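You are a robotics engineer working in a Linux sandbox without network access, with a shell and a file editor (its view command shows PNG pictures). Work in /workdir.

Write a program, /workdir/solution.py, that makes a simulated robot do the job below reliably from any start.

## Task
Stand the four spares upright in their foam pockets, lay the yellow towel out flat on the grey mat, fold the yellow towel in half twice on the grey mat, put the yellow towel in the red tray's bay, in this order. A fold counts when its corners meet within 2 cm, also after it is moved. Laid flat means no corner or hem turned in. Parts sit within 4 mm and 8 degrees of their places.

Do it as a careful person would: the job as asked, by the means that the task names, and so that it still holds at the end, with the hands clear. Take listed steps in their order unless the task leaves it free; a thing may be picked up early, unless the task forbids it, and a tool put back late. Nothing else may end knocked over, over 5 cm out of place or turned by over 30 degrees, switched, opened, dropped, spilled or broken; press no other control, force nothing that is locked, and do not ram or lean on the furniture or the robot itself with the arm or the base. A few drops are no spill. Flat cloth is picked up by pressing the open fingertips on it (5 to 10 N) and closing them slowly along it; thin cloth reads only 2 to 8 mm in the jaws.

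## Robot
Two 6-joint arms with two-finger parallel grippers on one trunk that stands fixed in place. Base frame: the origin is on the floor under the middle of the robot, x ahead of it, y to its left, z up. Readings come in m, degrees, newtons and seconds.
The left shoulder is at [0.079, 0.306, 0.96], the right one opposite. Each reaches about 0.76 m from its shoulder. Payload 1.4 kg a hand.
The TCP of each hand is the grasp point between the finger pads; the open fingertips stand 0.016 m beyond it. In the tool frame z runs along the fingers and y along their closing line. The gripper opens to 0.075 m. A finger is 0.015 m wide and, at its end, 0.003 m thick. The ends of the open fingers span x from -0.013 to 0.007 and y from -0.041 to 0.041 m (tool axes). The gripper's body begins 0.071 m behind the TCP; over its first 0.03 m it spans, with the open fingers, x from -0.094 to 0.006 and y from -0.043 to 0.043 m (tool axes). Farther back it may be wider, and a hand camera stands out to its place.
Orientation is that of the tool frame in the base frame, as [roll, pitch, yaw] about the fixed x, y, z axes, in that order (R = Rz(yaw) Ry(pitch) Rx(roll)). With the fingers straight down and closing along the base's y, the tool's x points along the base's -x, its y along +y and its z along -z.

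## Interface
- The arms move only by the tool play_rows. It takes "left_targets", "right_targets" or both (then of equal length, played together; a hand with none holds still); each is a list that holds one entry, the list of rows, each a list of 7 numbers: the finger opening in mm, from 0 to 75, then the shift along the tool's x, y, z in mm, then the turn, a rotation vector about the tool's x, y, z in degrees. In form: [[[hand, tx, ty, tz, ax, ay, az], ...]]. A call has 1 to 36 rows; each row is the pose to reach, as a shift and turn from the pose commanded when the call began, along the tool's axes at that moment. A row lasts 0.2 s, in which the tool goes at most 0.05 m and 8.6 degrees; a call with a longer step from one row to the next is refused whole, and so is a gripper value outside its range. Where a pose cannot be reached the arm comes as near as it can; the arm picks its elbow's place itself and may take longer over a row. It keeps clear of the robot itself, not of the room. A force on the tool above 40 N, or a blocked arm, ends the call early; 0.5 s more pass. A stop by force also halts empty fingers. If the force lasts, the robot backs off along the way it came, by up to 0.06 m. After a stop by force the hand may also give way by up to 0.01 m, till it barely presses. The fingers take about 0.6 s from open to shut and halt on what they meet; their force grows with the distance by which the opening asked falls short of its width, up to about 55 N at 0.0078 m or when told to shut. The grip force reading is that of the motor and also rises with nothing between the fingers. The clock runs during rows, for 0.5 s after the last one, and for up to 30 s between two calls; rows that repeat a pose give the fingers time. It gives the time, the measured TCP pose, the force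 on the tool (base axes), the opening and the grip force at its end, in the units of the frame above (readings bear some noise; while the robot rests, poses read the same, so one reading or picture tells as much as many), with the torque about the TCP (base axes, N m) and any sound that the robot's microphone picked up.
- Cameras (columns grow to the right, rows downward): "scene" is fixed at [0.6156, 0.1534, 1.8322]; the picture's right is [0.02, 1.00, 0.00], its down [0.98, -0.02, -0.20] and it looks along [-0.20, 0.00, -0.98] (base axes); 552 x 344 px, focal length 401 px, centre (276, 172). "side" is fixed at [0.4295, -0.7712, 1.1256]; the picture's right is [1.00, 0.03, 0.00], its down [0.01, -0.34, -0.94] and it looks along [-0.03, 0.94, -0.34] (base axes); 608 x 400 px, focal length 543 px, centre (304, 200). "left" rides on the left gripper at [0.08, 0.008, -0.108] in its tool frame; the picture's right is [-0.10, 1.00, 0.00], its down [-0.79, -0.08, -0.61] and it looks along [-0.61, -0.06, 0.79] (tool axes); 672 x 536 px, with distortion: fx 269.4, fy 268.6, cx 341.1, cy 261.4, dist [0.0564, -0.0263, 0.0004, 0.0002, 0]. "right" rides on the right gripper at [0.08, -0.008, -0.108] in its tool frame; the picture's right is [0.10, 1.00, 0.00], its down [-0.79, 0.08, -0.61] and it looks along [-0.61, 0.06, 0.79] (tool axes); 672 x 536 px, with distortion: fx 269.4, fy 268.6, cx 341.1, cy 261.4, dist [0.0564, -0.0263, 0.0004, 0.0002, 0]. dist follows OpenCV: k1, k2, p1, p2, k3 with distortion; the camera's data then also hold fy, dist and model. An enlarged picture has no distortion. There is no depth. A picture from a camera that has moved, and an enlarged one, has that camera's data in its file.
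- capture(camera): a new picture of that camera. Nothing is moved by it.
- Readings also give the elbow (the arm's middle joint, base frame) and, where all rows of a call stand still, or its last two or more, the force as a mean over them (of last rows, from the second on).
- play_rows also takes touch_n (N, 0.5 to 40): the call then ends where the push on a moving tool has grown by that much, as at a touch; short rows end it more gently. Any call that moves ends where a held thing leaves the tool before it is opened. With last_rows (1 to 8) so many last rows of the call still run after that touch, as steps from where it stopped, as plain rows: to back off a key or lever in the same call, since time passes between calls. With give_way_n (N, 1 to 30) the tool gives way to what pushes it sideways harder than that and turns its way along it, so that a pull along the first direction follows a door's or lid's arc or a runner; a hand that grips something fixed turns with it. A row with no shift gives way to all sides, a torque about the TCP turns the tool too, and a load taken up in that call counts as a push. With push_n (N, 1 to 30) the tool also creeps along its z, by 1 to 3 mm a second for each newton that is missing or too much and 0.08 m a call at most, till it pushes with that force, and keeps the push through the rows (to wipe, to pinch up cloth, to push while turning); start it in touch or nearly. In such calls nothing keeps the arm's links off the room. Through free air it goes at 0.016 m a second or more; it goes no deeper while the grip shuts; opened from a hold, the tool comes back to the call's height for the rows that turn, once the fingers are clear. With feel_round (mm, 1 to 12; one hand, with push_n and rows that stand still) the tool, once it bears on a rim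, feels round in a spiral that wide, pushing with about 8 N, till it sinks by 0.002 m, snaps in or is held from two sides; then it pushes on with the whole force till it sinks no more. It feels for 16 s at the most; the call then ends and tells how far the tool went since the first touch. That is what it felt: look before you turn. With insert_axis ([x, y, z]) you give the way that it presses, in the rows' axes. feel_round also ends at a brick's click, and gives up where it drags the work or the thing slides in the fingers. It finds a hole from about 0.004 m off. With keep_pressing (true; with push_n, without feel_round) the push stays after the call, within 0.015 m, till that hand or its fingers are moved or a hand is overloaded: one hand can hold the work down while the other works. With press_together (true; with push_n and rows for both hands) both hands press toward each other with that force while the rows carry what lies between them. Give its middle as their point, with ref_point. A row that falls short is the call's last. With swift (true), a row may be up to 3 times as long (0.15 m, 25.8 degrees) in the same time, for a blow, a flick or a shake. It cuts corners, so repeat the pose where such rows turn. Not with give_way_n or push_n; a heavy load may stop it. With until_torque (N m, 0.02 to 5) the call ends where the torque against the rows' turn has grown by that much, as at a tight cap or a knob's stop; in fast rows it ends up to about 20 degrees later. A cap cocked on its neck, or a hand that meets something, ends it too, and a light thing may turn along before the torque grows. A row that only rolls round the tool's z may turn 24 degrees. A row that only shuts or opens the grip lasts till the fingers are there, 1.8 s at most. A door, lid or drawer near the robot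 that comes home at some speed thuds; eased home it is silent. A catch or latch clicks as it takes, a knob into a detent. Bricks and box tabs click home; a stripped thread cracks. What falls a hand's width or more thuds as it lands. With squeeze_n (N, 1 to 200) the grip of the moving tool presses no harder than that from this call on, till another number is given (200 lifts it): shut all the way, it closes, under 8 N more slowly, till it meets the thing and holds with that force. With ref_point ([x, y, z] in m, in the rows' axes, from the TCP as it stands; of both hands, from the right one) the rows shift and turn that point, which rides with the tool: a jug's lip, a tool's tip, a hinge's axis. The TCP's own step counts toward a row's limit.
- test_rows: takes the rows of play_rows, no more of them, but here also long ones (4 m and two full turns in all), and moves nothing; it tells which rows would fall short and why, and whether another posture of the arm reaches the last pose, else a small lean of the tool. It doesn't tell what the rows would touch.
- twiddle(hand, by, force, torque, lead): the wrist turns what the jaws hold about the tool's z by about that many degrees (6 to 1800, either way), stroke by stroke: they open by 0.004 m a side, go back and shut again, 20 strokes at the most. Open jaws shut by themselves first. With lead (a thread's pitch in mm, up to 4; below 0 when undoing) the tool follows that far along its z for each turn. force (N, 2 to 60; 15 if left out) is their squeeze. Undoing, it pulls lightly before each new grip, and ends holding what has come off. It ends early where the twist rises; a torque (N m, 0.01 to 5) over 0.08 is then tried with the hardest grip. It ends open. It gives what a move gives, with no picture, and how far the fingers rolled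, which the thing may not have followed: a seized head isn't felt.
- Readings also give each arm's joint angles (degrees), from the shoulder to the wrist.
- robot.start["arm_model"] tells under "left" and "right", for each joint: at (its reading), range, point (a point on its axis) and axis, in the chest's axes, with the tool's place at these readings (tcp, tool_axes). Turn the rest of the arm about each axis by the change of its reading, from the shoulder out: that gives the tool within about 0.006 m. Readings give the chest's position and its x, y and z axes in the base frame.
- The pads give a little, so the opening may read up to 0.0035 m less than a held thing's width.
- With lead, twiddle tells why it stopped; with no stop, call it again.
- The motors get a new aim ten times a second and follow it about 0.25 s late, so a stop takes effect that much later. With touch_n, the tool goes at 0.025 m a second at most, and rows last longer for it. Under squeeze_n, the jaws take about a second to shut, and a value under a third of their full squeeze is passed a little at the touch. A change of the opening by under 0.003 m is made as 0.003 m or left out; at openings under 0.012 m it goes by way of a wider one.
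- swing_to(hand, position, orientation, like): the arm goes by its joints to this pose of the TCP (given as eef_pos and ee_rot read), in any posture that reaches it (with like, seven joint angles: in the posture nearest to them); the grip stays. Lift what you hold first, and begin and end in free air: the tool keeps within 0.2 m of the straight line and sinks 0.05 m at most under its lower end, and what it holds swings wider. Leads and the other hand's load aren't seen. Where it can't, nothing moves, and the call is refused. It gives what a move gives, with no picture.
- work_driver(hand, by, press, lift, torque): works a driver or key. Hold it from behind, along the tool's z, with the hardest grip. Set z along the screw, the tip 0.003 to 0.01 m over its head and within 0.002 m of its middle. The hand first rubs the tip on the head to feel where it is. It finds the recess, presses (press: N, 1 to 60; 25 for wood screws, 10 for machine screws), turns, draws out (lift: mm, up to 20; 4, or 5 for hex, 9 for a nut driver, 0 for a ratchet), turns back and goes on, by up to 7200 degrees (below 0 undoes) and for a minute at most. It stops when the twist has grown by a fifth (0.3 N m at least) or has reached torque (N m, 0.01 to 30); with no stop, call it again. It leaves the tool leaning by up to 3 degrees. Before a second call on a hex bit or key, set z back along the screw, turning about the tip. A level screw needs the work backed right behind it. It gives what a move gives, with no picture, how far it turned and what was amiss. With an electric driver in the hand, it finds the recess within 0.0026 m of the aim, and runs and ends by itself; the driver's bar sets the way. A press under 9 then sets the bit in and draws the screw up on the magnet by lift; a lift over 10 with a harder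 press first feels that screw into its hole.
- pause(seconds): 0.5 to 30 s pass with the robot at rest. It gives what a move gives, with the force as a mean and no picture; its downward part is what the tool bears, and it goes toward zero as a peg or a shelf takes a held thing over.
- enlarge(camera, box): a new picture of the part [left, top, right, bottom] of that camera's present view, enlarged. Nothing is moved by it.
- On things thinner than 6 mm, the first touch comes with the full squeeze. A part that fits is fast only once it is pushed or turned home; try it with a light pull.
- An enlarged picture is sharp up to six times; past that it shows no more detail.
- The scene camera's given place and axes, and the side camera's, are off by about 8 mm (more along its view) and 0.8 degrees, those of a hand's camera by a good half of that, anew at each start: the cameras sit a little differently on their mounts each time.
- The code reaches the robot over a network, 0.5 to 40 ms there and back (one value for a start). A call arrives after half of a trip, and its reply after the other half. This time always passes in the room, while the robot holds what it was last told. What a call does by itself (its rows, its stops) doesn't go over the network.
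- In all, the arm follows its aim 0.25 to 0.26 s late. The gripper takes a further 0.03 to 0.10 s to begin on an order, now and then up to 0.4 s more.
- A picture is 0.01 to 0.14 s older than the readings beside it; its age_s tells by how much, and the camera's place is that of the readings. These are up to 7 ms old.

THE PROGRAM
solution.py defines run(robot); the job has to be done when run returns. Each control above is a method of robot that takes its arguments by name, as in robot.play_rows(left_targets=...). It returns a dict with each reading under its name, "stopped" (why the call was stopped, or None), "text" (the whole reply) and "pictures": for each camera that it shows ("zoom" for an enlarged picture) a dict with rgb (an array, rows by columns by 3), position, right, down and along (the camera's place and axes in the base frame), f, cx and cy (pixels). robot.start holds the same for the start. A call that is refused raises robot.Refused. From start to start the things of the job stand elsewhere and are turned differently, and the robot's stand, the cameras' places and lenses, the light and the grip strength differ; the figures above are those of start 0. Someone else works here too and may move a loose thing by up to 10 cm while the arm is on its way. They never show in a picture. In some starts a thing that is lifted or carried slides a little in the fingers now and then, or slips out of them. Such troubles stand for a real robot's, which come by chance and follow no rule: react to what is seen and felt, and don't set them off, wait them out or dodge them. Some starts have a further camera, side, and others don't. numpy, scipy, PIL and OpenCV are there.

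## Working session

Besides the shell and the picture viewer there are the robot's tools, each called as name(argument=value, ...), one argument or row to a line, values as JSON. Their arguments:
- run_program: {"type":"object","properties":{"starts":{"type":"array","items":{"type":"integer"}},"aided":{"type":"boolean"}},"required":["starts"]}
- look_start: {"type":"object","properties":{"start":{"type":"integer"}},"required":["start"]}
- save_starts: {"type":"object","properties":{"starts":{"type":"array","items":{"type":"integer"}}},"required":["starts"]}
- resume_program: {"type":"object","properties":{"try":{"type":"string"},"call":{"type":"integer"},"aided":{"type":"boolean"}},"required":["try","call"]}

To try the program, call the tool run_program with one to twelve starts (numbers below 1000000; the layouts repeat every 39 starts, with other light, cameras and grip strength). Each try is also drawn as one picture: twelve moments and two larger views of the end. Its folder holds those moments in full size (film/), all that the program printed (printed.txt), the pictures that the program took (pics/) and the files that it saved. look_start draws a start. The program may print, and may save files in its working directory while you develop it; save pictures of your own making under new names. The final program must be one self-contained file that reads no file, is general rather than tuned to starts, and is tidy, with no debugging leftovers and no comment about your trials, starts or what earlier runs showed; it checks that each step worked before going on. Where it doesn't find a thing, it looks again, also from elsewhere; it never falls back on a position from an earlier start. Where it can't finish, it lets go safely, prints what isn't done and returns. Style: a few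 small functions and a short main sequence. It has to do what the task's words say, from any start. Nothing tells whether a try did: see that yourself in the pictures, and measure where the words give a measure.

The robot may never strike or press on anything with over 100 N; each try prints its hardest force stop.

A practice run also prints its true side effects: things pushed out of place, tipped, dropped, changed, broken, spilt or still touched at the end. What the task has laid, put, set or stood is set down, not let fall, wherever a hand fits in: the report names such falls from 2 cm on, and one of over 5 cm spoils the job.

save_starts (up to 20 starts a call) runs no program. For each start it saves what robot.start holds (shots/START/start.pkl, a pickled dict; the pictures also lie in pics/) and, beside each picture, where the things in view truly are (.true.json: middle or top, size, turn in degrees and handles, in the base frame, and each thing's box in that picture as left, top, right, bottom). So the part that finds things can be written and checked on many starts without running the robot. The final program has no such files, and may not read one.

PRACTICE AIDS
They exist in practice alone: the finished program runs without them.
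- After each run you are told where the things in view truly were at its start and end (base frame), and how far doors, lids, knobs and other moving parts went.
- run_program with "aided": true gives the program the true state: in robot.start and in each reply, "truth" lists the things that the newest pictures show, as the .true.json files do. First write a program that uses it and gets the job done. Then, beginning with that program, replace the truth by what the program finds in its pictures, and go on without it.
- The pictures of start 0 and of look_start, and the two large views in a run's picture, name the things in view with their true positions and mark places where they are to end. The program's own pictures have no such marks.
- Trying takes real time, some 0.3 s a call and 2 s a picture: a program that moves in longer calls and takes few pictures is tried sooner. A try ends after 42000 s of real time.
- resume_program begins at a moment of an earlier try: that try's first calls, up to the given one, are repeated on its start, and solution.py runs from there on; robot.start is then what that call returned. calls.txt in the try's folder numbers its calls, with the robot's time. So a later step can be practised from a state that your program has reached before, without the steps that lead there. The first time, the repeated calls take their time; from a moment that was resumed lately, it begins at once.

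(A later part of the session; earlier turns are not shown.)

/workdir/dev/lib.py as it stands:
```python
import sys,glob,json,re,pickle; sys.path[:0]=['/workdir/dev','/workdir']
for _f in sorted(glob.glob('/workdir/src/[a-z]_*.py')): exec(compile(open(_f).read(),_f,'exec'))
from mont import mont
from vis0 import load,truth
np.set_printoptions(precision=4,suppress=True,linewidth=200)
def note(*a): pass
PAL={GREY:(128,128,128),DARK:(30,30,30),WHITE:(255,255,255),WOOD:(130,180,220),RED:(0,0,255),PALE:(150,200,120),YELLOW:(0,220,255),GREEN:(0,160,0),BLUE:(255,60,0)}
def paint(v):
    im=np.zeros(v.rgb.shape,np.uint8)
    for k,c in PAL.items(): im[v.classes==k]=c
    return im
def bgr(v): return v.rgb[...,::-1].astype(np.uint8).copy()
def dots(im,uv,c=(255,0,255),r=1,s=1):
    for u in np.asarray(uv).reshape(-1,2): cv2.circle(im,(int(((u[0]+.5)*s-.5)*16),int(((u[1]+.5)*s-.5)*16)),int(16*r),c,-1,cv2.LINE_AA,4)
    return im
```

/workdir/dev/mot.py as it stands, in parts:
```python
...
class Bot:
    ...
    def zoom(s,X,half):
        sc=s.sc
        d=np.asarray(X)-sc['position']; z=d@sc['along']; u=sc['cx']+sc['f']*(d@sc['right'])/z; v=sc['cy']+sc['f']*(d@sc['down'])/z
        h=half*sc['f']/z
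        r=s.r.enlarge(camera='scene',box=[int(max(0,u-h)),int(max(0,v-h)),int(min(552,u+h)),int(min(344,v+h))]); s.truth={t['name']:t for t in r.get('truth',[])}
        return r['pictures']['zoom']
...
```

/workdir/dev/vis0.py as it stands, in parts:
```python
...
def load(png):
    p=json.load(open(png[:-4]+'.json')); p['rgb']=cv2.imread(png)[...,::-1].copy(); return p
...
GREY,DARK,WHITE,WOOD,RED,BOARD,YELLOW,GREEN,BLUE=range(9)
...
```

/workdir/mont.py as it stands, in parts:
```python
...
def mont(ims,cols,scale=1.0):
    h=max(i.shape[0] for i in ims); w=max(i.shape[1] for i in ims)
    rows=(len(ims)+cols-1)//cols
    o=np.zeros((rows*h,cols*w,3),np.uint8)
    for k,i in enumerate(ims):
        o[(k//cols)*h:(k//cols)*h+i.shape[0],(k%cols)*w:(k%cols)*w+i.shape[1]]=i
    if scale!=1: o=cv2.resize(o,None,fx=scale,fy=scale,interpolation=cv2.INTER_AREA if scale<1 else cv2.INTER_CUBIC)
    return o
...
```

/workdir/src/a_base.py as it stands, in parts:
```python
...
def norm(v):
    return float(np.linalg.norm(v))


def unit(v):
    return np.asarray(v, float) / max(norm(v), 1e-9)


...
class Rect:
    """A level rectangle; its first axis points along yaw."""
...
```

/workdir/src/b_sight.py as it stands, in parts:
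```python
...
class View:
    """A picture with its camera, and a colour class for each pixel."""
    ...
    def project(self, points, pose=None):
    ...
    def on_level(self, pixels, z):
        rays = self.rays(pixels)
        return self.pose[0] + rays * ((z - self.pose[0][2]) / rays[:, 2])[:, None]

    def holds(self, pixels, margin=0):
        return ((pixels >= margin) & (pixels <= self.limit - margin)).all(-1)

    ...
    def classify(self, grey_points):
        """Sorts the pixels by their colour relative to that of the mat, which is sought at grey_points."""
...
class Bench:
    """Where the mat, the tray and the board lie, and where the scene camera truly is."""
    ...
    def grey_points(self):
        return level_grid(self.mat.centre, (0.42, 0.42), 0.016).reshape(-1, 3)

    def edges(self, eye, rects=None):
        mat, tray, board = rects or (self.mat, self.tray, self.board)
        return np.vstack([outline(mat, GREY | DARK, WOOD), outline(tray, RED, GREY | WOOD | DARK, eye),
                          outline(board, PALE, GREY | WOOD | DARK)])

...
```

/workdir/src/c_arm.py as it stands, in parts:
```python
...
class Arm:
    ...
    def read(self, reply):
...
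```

```bash
cd /workdir; for s in 16 6 17; do echo == $s; grep -E "TOWEL|pinch plan|STOP|SHORT" runs/011_start$s/log.txt; tail -8 runs/011_start$s/log.txt; done; echo; grep -E "TOWEL|pinch plan|STOP|SHORT|stretch|view" runs/011_start0/log.txt; ls runs/011_start0; cat dev/vis0.py | head -30; cat mont.py
```

```text
== 16
TOWEL heap 19.0 [[-48, 73, 3], [9, -20, 4], [-27, -164, 3], [-12, 49, 30]] 0.26 0.808 [0.051, 0.109, 0.149, 0.215]
pinch plan right [0.4    0.0371 0.735 ] [-0.5736  0.8192  0.    ] 0.0 1
TOWEL hang 34.0 [[-65, 85, 3], [-130, -74, 57], [-85, -7, 401], [-107, 64, 144]] 0.12 1.138 [0.148, 0.179, 0.353, 0.268]
TOWEL kite 37.6 [[-67, 83, 3], [-108, -96, 3], [-77, -188, 61], [-134, -43, 14]] 0.33 0.798 [0.142, 0.183, 0.114, 0.163]
pinch plan left [0.3186 0.1056 0.735 ] [0.5873 0.8094 0.    ] 0.2 1
SHORT left ['row 16 (row 16: the arm would meet the other arm; short by 0.018 m and 3.0 degrees)']
SHORT left ['row 1 (row 1: the arm would meet the other arm; short by 0.03 m and 2.0 degrees)']
SHORT left ['row 1 (row 1: the arm would meet the other arm; short by 0.043 m and 5.0 degrees)']
SHORT left ['row 1 (row 1: the arm would meet the other arm; short by 0.018 m and 2.0 degrees)']
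SHORT left ['row 1 (row 1: the arm would meet the other arm; short by 0.045 m and 4.0 degrees)']
   look left 69 d [-0.2 -0.  -0.1] [-0.   0.   0.1] sd [1.  0.7 0.4]
   view 12 left
SHORT left ['row 1 (row 1: the arm would meet the other arm; short by 0.045 m and 4.0 degrees)']
   t=44.6 left p=[0.3548 0.1921 0.8334] e=[32.4 81.2 96.9] r=[-0.7  0.1 13.1] tilt=6 F=[-4.4  1.8 -0.3] w=0.0352 g=0.1 dq=[-14.5 -13.5  -2.7  15.7  -0.6  -1.5]
   grip 45.6 [(0.0, 43.6)] None
   t=47.1 left p=[0.3622 0.1904 0.8701] e=[ 7.3 -1.6  6.7] r=[-0.9 -1.6  0.5] tilt=7 F=[ 0.4  0.6 -1.3] w=0.0 g=43.9 dq=[-0.4 -0.6 -1.  -0.2 -0.1  0.2]
   look left 134 d [-1.3  0.6 -0.7] [0.1 0.2 0.1] sd [0.8 0.6 0.4]
   view 13 left
== 6
TOWEL heap 18.9 [[-48, 73, 3], [9, -20, 4], [-27, -164, 3], [-12, 49, 30]] 0.26 0.808 [0.051, 0.109, 0.149, 0.215]
pinch plan right [0.4074 0.0242 0.735 ] [-0.5736  0.8192  0.    ] 0.0 1
TOWEL hang 41.2 [[-56, 73, 3], [-126, -40, 41], [-78, -2, 388], [-72, 108, 144]] 0.14 1.126 [0.146, 0.137, 0.352, 0.268]
TOWEL kite 45.0 [[-56, 87, 3], [-86, -85, 3], [-77, -194, 50], [-108, 13, 7]] 0.31 0.805 [0.091, 0.175, 0.119, 0.214]
pinch plan left [0.349  0.1029 0.735 ] [0.7682 0.6402 0.    ] 0.2 1
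SHORT left ['row 25 (row 25: the arm would meet the other arm; short by 0.01 m and 2.0 degrees)']
SHORT left ['row 1 (row 1: the arm would meet the other arm; short by 0.028 m and 4.0 degrees)']
SHORT left ['row 1 (row 1: the arm would meet the other arm; short by 0.043 m and 5.0 degrees)']
SHORT left ['row 1 (row 1: the arm would meet the other arm; short by 0.018 m and 2.0 degrees)']
SHORT left ['row 1 (row 1: the arm would meet the other arm; short by 0.045 m and 5.0 degrees)']
   look left 75 d [ 0.4 -0.   0.2] [ 0. -0. -0.] sd [1.2 0.8 0.7]
   view 12 left
SHORT left ['row 1 (row 1: the arm would meet the other arm; short by 0.045 m and 5.0 degrees)']
   t=53.8 left p=[0.3809 0.1833 0.833 ] e=[26.9 76.3 96.5] r=[-0.6  0.1 15.2] tilt=6 F=[-2.1  2.1  1.2] w=0.0351 g=0.1 dq=[-13.3 -12.9  -3.4  16.3  -0.5   1.9]
   grip 54.7 [(0.0, 41.9)] None
   t=56.1 left p=[0.3915 0.1809 0.8687] e=[ 9.6 -2.4  5.9] r=[-0.8 -1.3  0.5] tilt=7 F=[ 1.4 -0.3 -2.3] w=0.0 g=41.3 dq=[-0.4  0.2 -1.9  0.1 -0.1  0.1]
   look left 131 d [-1.3 -0.1 -0.7] [0.2 0.3 0.2] sd [1.2 0.8 0.6]
   view 13 left
== 17
TOWEL heap 18.6 [[-48, 73, 3], [9, -20, 4], [-27, -164, 3], [-12, 49, 30]] 0.26 0.808 [0.051, 0.109, 0.149, 0.215]
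pinch plan right [ 0.5322 -0.0575  0.735 ] [-0.5736  0.8192  0.    ] 0.13962634015954636 1
TOWEL hang 33.5 [[-74, 82, 3], [-125, -54, 56], [-88, -7, 400], [-28, 73, 150]] 0.13 1.139 [0.154, 0.154, 0.349, 0.269]
TOWEL kite 37.3 [[-73, 82, 3], [-127, -72, 3], [-76, -189, 65], [-79, 21, 12]] 0.32 0.807 [0.061, 0.163, 0.142, 0.218]
pinch plan left [0.4326 0.0349 0.735 ] [0.1458 0.9893 0.    ] 0.2 1
SHORT left ['row 25 (row 25: the arm would meet the other arm; short by 0.011 m and 1.0 degrees)']
SHORT left ['row 1 (row 1: the arm would meet the other arm; short by 0.028 m and 2.0 degrees)']
SHORT left ['row 1 (row 1: the arm would meet the other arm; short by 0.04 m and 3.0 degrees)']
SHORT left ['row 2 (row 2: the arm would meet the other arm; short by 0.003 m and 0.0 degrees)']
SHORT left ['row 1 (row 1: the arm would meet the other arm; short by 0.043 m and 2.0 degrees)']
SHORT left ['row 1 (row 1: the arm would meet the other arm; short by 0.041 m and 4.0 degrees)']
   view 12 left
SHORT left ['row 1 (row 1: the arm would meet the other arm; short by 0.043 m and 2.0 degrees)']
   t=46.1 left p=[0.4455 0.0701 0.8025] e=[11.9 28.8 66. ] r=[0.1 0.2 3.3] tilt=7 F=[-0.4  0.1  1.4] w=0.035 g=0.0 dq=[-3.8 -6.8 -1.8  8.7 -0.  -0.5]
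   grip 47.2 [(0.0, 44.1)] None
SHORT left ['row 1 (row 1: the arm would meet the other arm; short by 0.041 m and 4.0 degrees)']
   t=47.9 left p=[0.4468 0.0698 0.801 ] e=[  0.7  -1.2 -31.2] r=[ 0.2 -0.2  4.2] tilt=7 F=[-3.1  2.6  0.5] w=0.0 g=44.5 dq=[-0.2  1.3  4.6 -5.5  0.1  4. ]
   look left 86 d [-0.2  0.5 -0.3] [ 0.1  0.2 -0.1] sd [0.8 1.  0.5]
   view 13 left

   view 1 left
   view 2 right
   view 3 left
   view 4 right
   view 5 zoom
TOWEL heap 20.0 [[-48, 73, 3], [9, -20, 4], [-28, -164, 3], [-12, 49, 30]] 0.26 0.808 [0.051, 0.109, 0.149, 0.215]
pinch plan right [0.4972 0.0278 0.735 ] [-0.5736  0.8192  0.    ] 0.2792526803190927 1
   view 6 right
   view 7 right
   view 8 right
   view 9 zoom
TOWEL hang 33.5 [[-90, 104, 3], [-18, 36, 31], [-85, 2, 395], [-31, -2, 159]] 0.16 1.13 [0.198, 0.103, 0.372, 0.242]
   view 10 zoom
TOWEL kite 37.1 [[-96, 101, 3], [-60, 60, 9], [-82, -190, 51], [-77, -9, 31]] 0.4 0.793 [0.115, 0.055, 0.254, 0.182]
pinch plan left [0.4653 0.2518 0.735 ] [-0.2023 -0.9793  0.    ] 0.0 -1
   view 11 left
   view 12 left
   view 13 left
   view 14 zoom
TOWEL up 53.2 [[-156, 141, 78], [-209, 147, 284], [-237, -155, 300], [-311, -158, 65]] 0.16 1.057 [0.337, 0.213, 0.304, 0.246]
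stretch 0.30200000000000005 0.2786607139813702
   view 15 zoom
TOWEL taut 54.4 [[-162, 137, 69], [-209, 155, 278], [-238, -155, 301], [-309, -163, 67]] 0.17 1.051 [0.334, 0.215, 0.312, 0.245]
   view 16 zoom
TOWEL down 58.8 [[-139, 165, 3], [78, 146, 27], [33, -158, 18], [-208, -156, 3]] 0.82 0.765 [0.328, 0.219, 0.307, 0.241]
   view 17 left
   view 18 right
   view 19 zoom
TOWEL laid 69.2 [[-137, 165, 3], [117, 142, 4], [70, -164, 3], [-205, -150, 3]] 0.89 0.771 [0.322, 0.255, 0.31, 0.275]
pinch plan left [0.3854 0.3432 0.735 ] [ 0.9959 -0.0908  0.    ] 0.0 1
pinch plan right [0.3231 0.0556 0.735 ] [ 0.9987 -0.0515  0.    ] 0.0 -1
   view 20 left
   view 21 right
   view 22 left
   view 23 right
   view 24 left
   view 25 right
   view 26 zoom
TOWEL over 91.6 [[96, 145, 13], [134, 181, 6], [56, -170, 3], [46, -159, 18]] 0.46 0.772 [0.308, 0.053, 0.36, 0.021]
   view 27 left
   view 28 right
   view 29 zoom
TOWEL fold1 102.8 [[160, 144, 23], [135, 182, 6], [54, -175, 3], [64, -163, 13]] 0.49 0.772 [0.322, 0.049, 0.366, 0.019]
pinch plan left [0.6129 0.3547 0.735 ] [-0.2582 -0.9661  0.    ] 0.4188790204786391 -1
   view 30 left
   view 31 left
   view 32 left
   view 33 zoom
TOWEL pulled 120.2 [[153, 197, 17], [139, 191, 5], [45, -167, 3], [56, -156, 14]] 0.49 0.771 [0.366, 0.019, 0.37, 0.019]
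   view 34 zoom
TOWEL over2 125.2 [[64, -135, 36], [135, -36, 3], [48, -173, 3], [59, -163, 8]] 0.3 0.792 [0.04, 0.126, 0.162, 0.016]
   view 35 left
   view 36 zoom
TOWEL fold2 134.8 [[26, -200, 3], [131, -55, 3], [38, -178, 3], [49, -168, 9]] 0.31 0.782 [0.04, 0.179, 0.154, 0.016]
pinch plan right [ 0.5262 -0.0082  0.735 ] [0. 1. 0.] inf None
calls.txt
film
film.png
log.txt
pics
printed.txt
solution.py
v001_left.pkl
v002_right.pkl
v003_left.pkl
v004_right.pkl
v005_zoom.pkl
v006_right.pkl
v007_right.pkl
v008_right.pkl
v009_zoom.pkl
v010_zoom.pkl
v011_left.pkl
v012_left.pkl
v013_left.pkl
v014_zoom.pkl
v015_zoom.pkl
v016_zoom.pkl
v017_left.pkl
v018_right.pkl
v019_zoom.pkl
v020_left.pkl
v021_right.pkl
v022_left.pkl
v023_right.pkl
v024_left.pkl
v025_right.pkl
v026_zoom.pkl
v027_left.pkl
v028_right.pkl
v029_zoom.pkl
v030_left.pkl
v031_left.pkl
v032_left.pkl
v033_zoom.pkl
v034_zoom.pkl
v035_left.pkl
v036_zoom.pkl
import numpy as np, cv2, json, pickle
from scipy import ndimage as ndi
from kin import rotv, logr
class View:
    def __init__(s,pic):
        s.rgb=pic['rgb']; s.pos=np.array(pic['position'],float)
        u,_,v=np.linalg.svd(np.c_[pic['right'],pic['down'],pic['along']]); s.R=u@v
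        s.f=np.array([pic['f'],pic.get('fy',pic['f'])]); s.c=np.array([pic['cx'],pic['cy']])-0.5
        s.dist=np.array(pic.get('dist',np.zeros(5)),float)
        s.log=np.log(cv2.GaussianBlur(s.rgb.astype(np.float32),(0,0),0.8)+4)
    def project(s,X,pose=None):
        pos,R=pose or (s.pos,s.R)
        P=(np.asarray(X,float)-pos)@R; z=np.maximum(P[...,2:],1e-3); n=np.clip(P[...,:2]/z,-2,2)
        x,y=n[...,0],n[...,1]; r=np.minimum(x*x+y*y,2.8); k1,k2,p1,p2,_=s.dist; g=1+k1*r+k2*r*r
        return np.stack([x*g+2*p1*x*y+p2*(r+2*x*x),y*g+p1*(r+2*y*y)+2*p2*x*y],-1)*s.f+s.c
    def rays(s,uv):
        K=np.array([[s.f[0],0,s.c[0]],[0,s.f[1],s.c[1]],[0,0,1]])
        n=cv2.undistortPoints(np.asarray(uv,float).reshape(-1,1,2),K,s.dist).reshape(-1,2)
        return np.c_[n,np.ones(len(n))]@s.R.T
    def ground(s,uv,z):
        d=s.rays(uv); return s.pos+d*((z-s.pos[2])/d[:,2])[:,None]
    def sample(s,uv,img=None):
        img=s.log if img is None else img
        u=np.asarray(uv,np.float32); sh=u.shape[:-1]; u=u.reshape(-1,sh[-1] if len(sh)>1 else 1,2)
        return cv2.remap(img,u[...,0],u[...,1],cv2.INTER_LINEAR,borderMode=cv2.BORDER_REPLICATE).reshape(sh+img.shape[2:])
    def inside(s,uv,m=0):
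        return (uv[...,0]>m)&(uv[...,1]>m)&(uv[...,0]<s.rgb.shape[1]-1-m)&(uv[...,1]<s.rgb.shape[0]-1-m)
def load(png):
    p=json.load(open(png[:-4]+'.json')); p['rgb']=cv2.imread(png)[...,::-1].copy(); return p
def truth(k):
import cv2,sys,numpy as np
def mont(ims,cols,scale=1.0):
    h=max(i.shape[0] for i in ims); w=max(i.shape[1] for i in ims)
    rows=(len(ims)+cols-1)//cols
    o=np.zeros((rows*h,cols*w,3),np.uint8)
    for k,i in enumerate(ims):
        o[(k//cols)*h:(k//cols)*h+i.shape[0],(k%cols)*w:(k%cols)*w+i.shape[1]]=i
    if scale!=1: o=cv2.resize(o,None,fx=scale,fy=scale,interpolation=cv2.INTER_AREA if scale<1 else cv2.INTER_CUBIC)
    return o
if __name__=='__main__':
    out=sys.argv[1]; cols=int(sys.argv[2]); sc=float(sys.argv[3])
    ims=[]
    for f in sys.argv[4:]:
        i=cv2.imread(f); cv2.putText(i,f[-28:],(3,14),0,0.45,(0,0,255),1); ims.append(i)
    cv2.imwrite(out,mont(ims,cols,sc))
```

```bash
cd /workdir; cat > dev/show.py <<'E'
import sys,pickle,glob,cv2,numpy as np
sys.path[:0]=['/workdir']
from mont import mont
def show(d,ids,cols=4,size=400,out='v/a.png',gain=True):
    ims=[]
    for f in sorted(glob.glob(d+'/v*.pkl')):
        n=int(f.split('/v')[-1][:3]); tag=f.split('_')[-1][:-4]
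        if n in ids or tag in ids:
            k=pickle.load(open(f,'rb')); im=k['picture']['rgb'][...,::-1].copy()
            if gain: im=np.clip(im*min(3,230/np.percentile(im,99)),0,255).astype(np.uint8)
            im=cv2.resize(im,None,fx=size/im.shape[1],fy=size/im.shape[1],interpolation=cv2.INTER_AREA)
            cv2.putText(im,f"{d.split('start')[-1]}:{n} {tag} t={k['t']}",(3,14),0,0.45,(0,0,255),1); ims.append(im)
    return ims
if __name__=='__main__':
    cols=int(sys.argv[1]); size=int(sys.argv[2]); ims=[]
    for spec in sys.argv[3:]:
        d,ids=spec.split(':'); ids=[int(i) if i.isdigit() else i for i in ids.split(',')]
        ims+=show('runs/'+d,ids,size=size)
    cv2.imwrite('v/a.png',mont(ims,cols))
E
python dev/show.py 4 420 011_start0:zoom; ls runs/011_start0/pics | head -60
```

```text
000_left.json
000_left.png
000_right.json
000_right.png
000_scene.json
000_scene.png
000_side.json
000_side.png
003_scene.json
003_scene.png
006_left.json
006_left.png
007_right.json
007_right.png
009_left.json
009_left.png
010_right.json
010_right.png
013_zoom.json
013_zoom.png
015_right.json
015_right.png
020_right.json
020_right.png
023_right.json
023_right.png
026_zoom.json
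026_zoom.png
028_zoom.json
028_zoom.png
031_left.json
031_left.png
034_left.json
034_left.png
038_left.json
038_left.png
041_zoom.json
041_zoom.png
043_zoom.json
043_zoom.png
044_side.json
044_side.png
047_zoom.json
047_zoom.png
048_left.json
048_left.png
049_right.json
049_right.png
054_zoom.json
054_zoom.png
057_left.json
057_left.png
058_right.json
058_right.png
061_left.json
061_left.png
062_right.json
062_right.png
069_left.json
069_left.png
```

View /workdir/v/a.png

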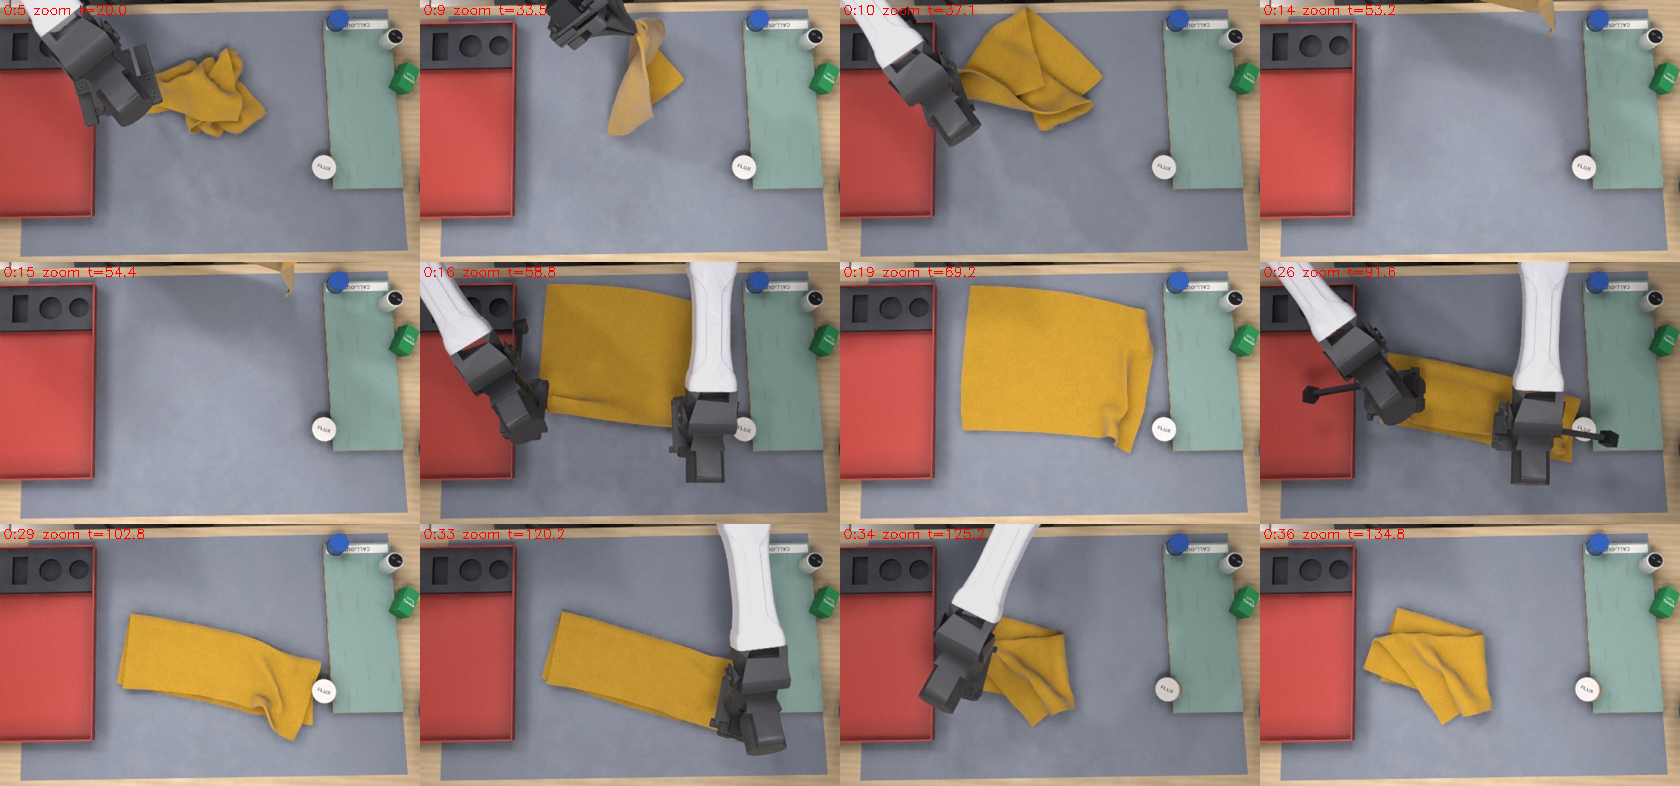

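```bash
cd /workdir; cat > dev/t3.py <<'E'
exec(open('/workdir/dev/lib.py').read())
s=pickle.load(open('shots/0/start.pkl','rb'))
print(s['arm_model']['left']['range'], s['arm_model']['right']['range'])
k=pickle.load(open('runs/011_start0/v019_zoom.pkl','rb'))
print(k['picture']['rgb'].shape,k['picture']['f']); print(k['truth']['yellow towel'])
print({n:t for n,t in k['truth'].items() if n!='yellow towel'})
E
python dev/t3.py; which gcc g++ clang cc; python -c "import numba" 
```

```text
[[-148.0, 173.0], [-88.0, 118.0], [0.0, 0.0], [2.0, 175.0], [-88.0, 88.0], [2.0, 178.0], [-118.0, 118.0]] [[-148.0, 173.0], [-88.0, 118.0], [0.0, 0.0], [2.0, 175.0], [-88.0, 88.0], [2.0, 178.0], [-118.0, 118.0]]
(344, 552, 3) 761.4
{'name': 'yellow towel', 'centre': [0.492, 0.204, 0.74], 'corners': [[0.4, 0.368, 0.738], [0.335, 0.035, 0.738], [0.61, 0.021, 0.738], [0.657, 0.327, 0.739]], 'top_z': 0.771, 'own_corners': [[0.403, 0.35, 0.738], [0.657, 0.327, 0.739], [0.61, 0.021, 0.738], [0.335, 0.035, 0.738]], 'lies_open': 0.89}
{'small solder reel': {'name': 'small solder reel', 'centre': [0.343, 0.429, 0.761], 'size': [0.036, 0.036, 0.034], 'yaw': 60.0, 'tilt': 0, 'foot_top_z': [0.744, 0.778]}, 'flux jar': {'name': 'flux jar', 'centre': [0.615, 0.39, 0.757], 'size': [0.042, 0.042, 0.034], 'yaw': 69.0, 'tilt': 16, 'foot_top_z': [0.733, 0.781]}, 'crimp box': {'name': 'crimp box', 'centre': [0.456, 0.547, 0.757], 'size': [0.028, 0.052, 0.032], 'yaw': -122.0, 'tilt': 16, 'foot_top_z': [0.735, 0.78]}, 'white run capacitor': {'name': 'white run capacitor', 'centre': [0.383, 0.524, 0.772], 'size': [0.03, 0.03, 0.056], 'yaw': 54.0, 'tilt': 0, 'foot_top_z': [0.744, 0.8]}, 'grey mat': {'name': 'grey mat', 'top': [0.54, 0.185, 0.735], 'size': [0.7, 0.45], 'yaw': -90.0}, "red tray's bay": {'name':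 "red tray's bay", 'top': [0.557, -0.145, 0.739], 'size': [0.22, 0.266], 'yaw': -90.0}, 'red call-out tray': {'name': 'red call-out tray', 'centre': [0.515, -0.145, 0.75], 'size': [0.23, 0.36, 0.03], 'yaw': -90.0, 'tilt': 0, 'foot_top_z': [0.735, 0.765]}, 'narrow spares board': {'name': 'narrow spares board', 'centre': [0.495, 0.47, 0.739], 'size': [0.13, 0.32, 0.009], 'yaw': -90.0, 'tilt': 0, 'foot_top_z': [0.735, 0.744]}, 'blue t-shirt': {'name': 'blue t-shirt', 'centre': [0.676, 0.667, 0.781], 'corners': [[0.581, 0.747, 0.74], [0.559, 0.621, 0.745], [0.762, 0.579, 0.803], [0.778, 0.762, 0.75]], 'top_z': 0.876, 'own_corners': [[0.719, 0.765, 0.737], [0.7, 0.733, 0.736], [0.636, 0.764, 0.766], [0.65, 0.763, 0.739]], 'lies_open': 0.12, 'neck': [0.655, 0.608, 0.814]}}which: no gcc in (/usr/local/sbin:/usr/local/bin:/usr/sbin:/usr/bin:/sbin:/bin)
which: no g++ in (/usr/local/sbin:/usr/local/bin:/usr/sbin:/usr/bin:/sbin:/bin)
which: no clang in (/usr/local/sbin:/usr/local/bin:/usr/sbin:/usr/bin:/sbin:/bin)
which: no cc in (/usr/local/sbin:/usr/local/bin:/usr/sbin:/usr/bin:/sbin:/bin)
Traceback (most recent call last):
  File "<string>", line 1, in <module>
    import numba
ModuleNotFoundError: No module named 'numba'
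```

```bash
cd /workdir; python dev/show.py 3 560 011_start0:22,23,24,25,27,28
```

```text
(no output)
```

View /workdir/v/a.png

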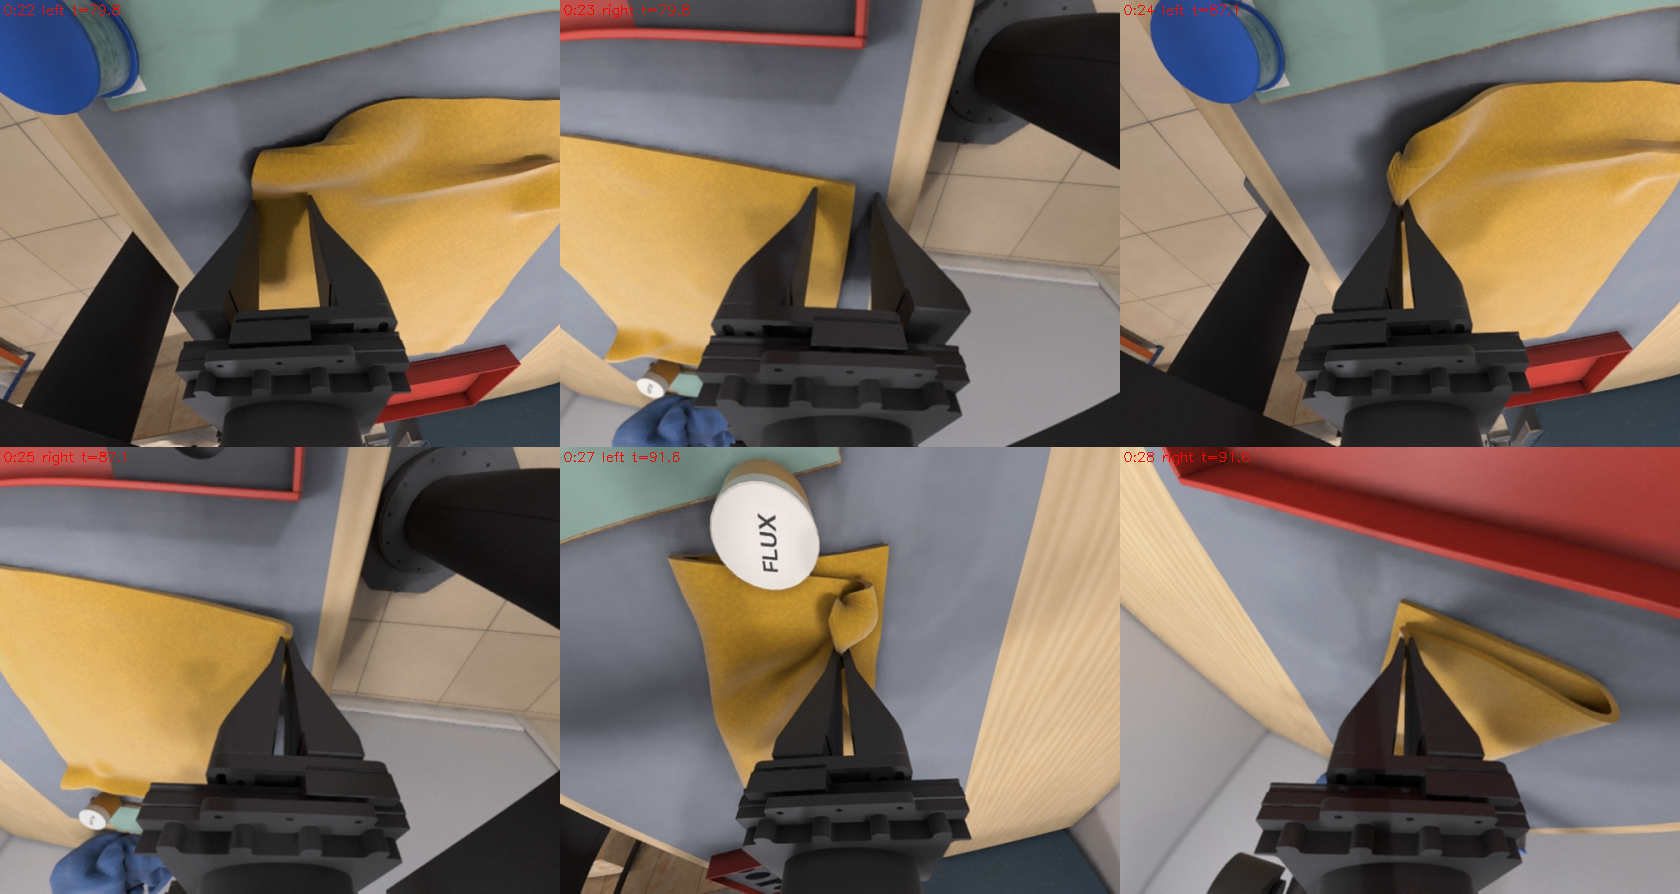

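```bash
cd /workdir; ls -la src dev | head -40; ls runs | tail -5; cat runs/011_start0/printed.txt | tail -20
```

```text
dev:
total 232
drwxr-xr-x 3 agent agent   4096 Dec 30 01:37 .
drwxr-xr-x 9 agent agent   4096 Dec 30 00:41 ..
drwxr-xr-x 2 agent agent   4096 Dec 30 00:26 __pycache__
-rw-r--r-- 1 agent agent    904 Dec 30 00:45 aid.py
-rw-r--r-- 1 agent agent    822 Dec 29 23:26 an1.py
-rw-r--r-- 1 agent agent   1674 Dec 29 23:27 an2.py
-rw-r--r-- 1 agent agent   1907 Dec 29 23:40 an3.py
-rw-r--r-- 1 agent agent   2839 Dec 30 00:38 an4.py
-rw-r--r-- 1 agent agent   1502 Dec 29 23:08 kin.py
-rw-r--r-- 1 agent agent    828 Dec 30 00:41 lib.py
-rw-r--r-- 1 agent agent  12715 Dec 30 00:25 mot.py
-rw-r--r-- 1 agent agent 148252 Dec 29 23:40 poses.pkl
-rw-r--r-- 1 agent agent    994 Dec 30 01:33 show.py
-rw-r--r-- 1 agent agent    621 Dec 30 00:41 t1.py
-rw-r--r-- 1 agent agent    631 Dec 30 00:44 t2.py
-rw-r--r-- 1 agent agent    368 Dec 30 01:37 t3.py
-rw-r--r-- 1 agent agent    855 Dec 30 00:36 top.py
-rw-r--r-- 1 agent agent   6056 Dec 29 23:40 vis0.py

src:
total 48
drwxr-xr-x 2 agent agent  4096 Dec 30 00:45 .
drwxr-xr-x 9 agent agent  4096 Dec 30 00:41 ..
-rw-r--r-- 1 agent agent  2559 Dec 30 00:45 a_base.py
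-rw-r--r-- 1 agent agent  9951 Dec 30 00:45 b_sight.py
-rw-r--r-- 1 agent agent 15575 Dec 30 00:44 c_arm.py
-rw-r--r-- 1 agent agent  1964 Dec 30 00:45 d_room.py
-rw-r--r-- 1 agent agent  3802 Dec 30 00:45 f_towel.py
010_start9
011_start0
011_start16
011_start17
011_start6
Traceback (most recent call last):
  File "solution.py", line 51, in run
    if not take(rig,{'right':p}): return
           ~~~~^^^^^^^^^^^^^^^^^
  File "/workdir/src/f_towel.py", line 56, in take
    rig.move(above(0.07), swing=True)
             ~~~~~^^^^^^
  File "/workdir/src/f_towel.py", line 52, in above
    return {hand: (p.pose[0] + height * Z, p.pose[1]) for hand, p in pinches.items()}
                   ^^^^^^
AttributeError: 'Pinch' object has no attribute 'pose'
```

```bash
cd /workdir; cat >> dev/lib.py <<'E'
class Obj: pass
def kept(f):
    k=pickle.load(open(f,'rb')); B=Bench.__new__(Bench); B.eye=k['bench']['eye']
    for n in ('mat','tray','board'): setattr(B,n,Rect(*k['bench'][n]))
    v=View(k['picture'],k['pose']).classify(B.grey_points())
    return k,B,v
def gain(im): return np.clip(im*min(3,230/np.percentile(im,99)),0,255).astype(np.uint8)
def own_corners(k,B):
    M=np.array(k['truth']['grey mat']['top']); return B.mat.centre+(np.array(k['truth']['yellow towel']['own_corners'])-M)@B.mat.axes.T
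E
cat > src/f_outline.py <<'E'


# ---------------------------------------------------------------- the towel's outline

TOWEL_SIZE = (0.275, 0.37)
LAYER = 0.003


class Corner:
    """A point of the outline, the two edges that leave it, and how far it is from a crisp right angle."""

    def __init__(self, point, edges, flaw):
        self.point, self.edges, self.flaw = point, edges, flaw
        self.inward = unit(edges[0] + edges[1])


class Outline:
    """The outline of the towel in a view, as points every 2 mm, anticlockwise."""

    def __init__(self, view, height=TABLE + LAYER):
        mask = cv2.morphologyEx((view.classes == YELLOW).astype(np.uint8), cv2.MORPH_OPEN, np.ones((3, 3)))
        mask = cv2.erode(cv2.resize(cv2.GaussianBlur(mask * 255, (0, 0), 0.7), None, fx=3, fy=3), np.ones((1, 1)))
        contours = cv2.findContours((mask > 128).astype(np.uint8), cv2.RETR_EXTERNAL, cv2.CHAIN_APPROX_NONE)[0]
        pixels = (max(contours, key=cv2.contourArea)[:, 0] - 1) / 3
        self.cut_off = not view.holds(pixels, 2).all()
        ring = ndimage.gaussian_filter1d(view.on_level(pixels, height), 2, axis=0, mode="wrap")
        area = np.cross(ring, np.roll(ring, -1, 0))[:, 2].sum() / 2
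        ring, self.area = ring[::int(np.sign(area))], abs(area)
        way = np.r_[0, np.cumsum(np.linalg.norm(np.diff(ring, axis=0), axis=1))]
        self.points = np.transpose([np.interp(np.arange(0, way[-1], 0.002), way, c) for c in ring.T])
        self.centre = self.points.mean(0)

    def corners(self):
        """The outline's jutting points, the crispest first."""
        def edge(sign):
            near, middle, far = (np.roll(self.points, -sign * k, 0) for k in (3, 11, 20))
            along = (far - near) / np.linalg.norm(far - near, axis=1, keepdims=True).clip(1e-6)
            return along, sum(np.abs(np.cross(along, p - near)[:, 2]) for p in (middle, self.points))

        (ahead, bend_ahead), (behind, bend_behind) = edge(1), edge(-1)
        angle = np.arctan2(np.cross(ahead, behind)[:, 2], (ahead * behind).sum(1)) % (2 * np.pi)
        flaw = np.abs(angle - np.pi / 2) / 0.3 + (bend_ahead + bend_behind) / 0.006
        best = (flaw == ndimage.minimum_filter1d(flaw, 21, mode="wrap")) & (angle < 2.6)
        found = [Corner(self.points[i], (ahead[i], behind[i]), flaw[i]) for i in np.flatnonzero(best)]
        return sorted(found, key=lambda corner: corner.flaw)

    def box(self):
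        """The smallest rectangle round the outline, with its first axis nearest to x."""
        centre, size, degrees = cv2.minAreaRect(self.points[:, :2].astype(np.float32) * 1000)
        quarters = round(degrees / 90)
        size = np.roll(size, quarters) / 1000
        return Rect([*np.divide(centre, 1000), self.centre[2]], np.radians(degrees - 90 * quarters), size)
E
cat > dev/t4.py <<'E'
exec(open('/workdir/dev/lib.py').read())
ims=[]
for spec in sys.argv[2:]:
    d,ids=spec.split(':')
    for f in sorted(glob.glob(f'runs/{d}/v*zoom.pkl')):
        if ids!='all' and str(int(f.split('/v')[-1][:3])) not in ids.split(','): continue
        k,B,v=kept(f)
        if (v.classes==YELLOW).sum()<500: continue
        o=Outline(v); im=gain(bgr(v)); dots(im,v.project(o.points[::2]),(255,0,0),0.6)
        for c in o.corners():
            if c.flaw>6: continue
            u=v.project(c.point); dots(im,u,(0,0,255),2); cv2.putText(im,f'{c.flaw:.1f}',(int(u[0])+4,int(u[1])),0,0.5,(255,255,255),1)
        if k['truth']:
            for i,c in enumerate(own_corners(k,B)):
                u=v.project(c); dots(im,u,(0,128,0),2); cv2.putText(im,f'c{i}',(int(u[0])-18,int(u[1])+12),0,0.45,(0,90,0),1)
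        b=o.box(); cv2.putText(im,f"{f[5:-9]} {b.size.round(3)} {np.degrees(b.yaw):.0f} a={o.area/np.prod(TOWEL_SIZE):.2f} f={o.area/np.prod(b.size):.2f}",(3,338),0,0.45,(0,0,255),1)
        ims.append(im)
cv2.imwrite('v/a.png',mont(ims,int(sys.argv[1])))
E
python dev/t4.py 3 011_start0:5,10,19,29,36 011_start6:5,10 011_start17:10 011_start16:10
```

```text
(no output)
```

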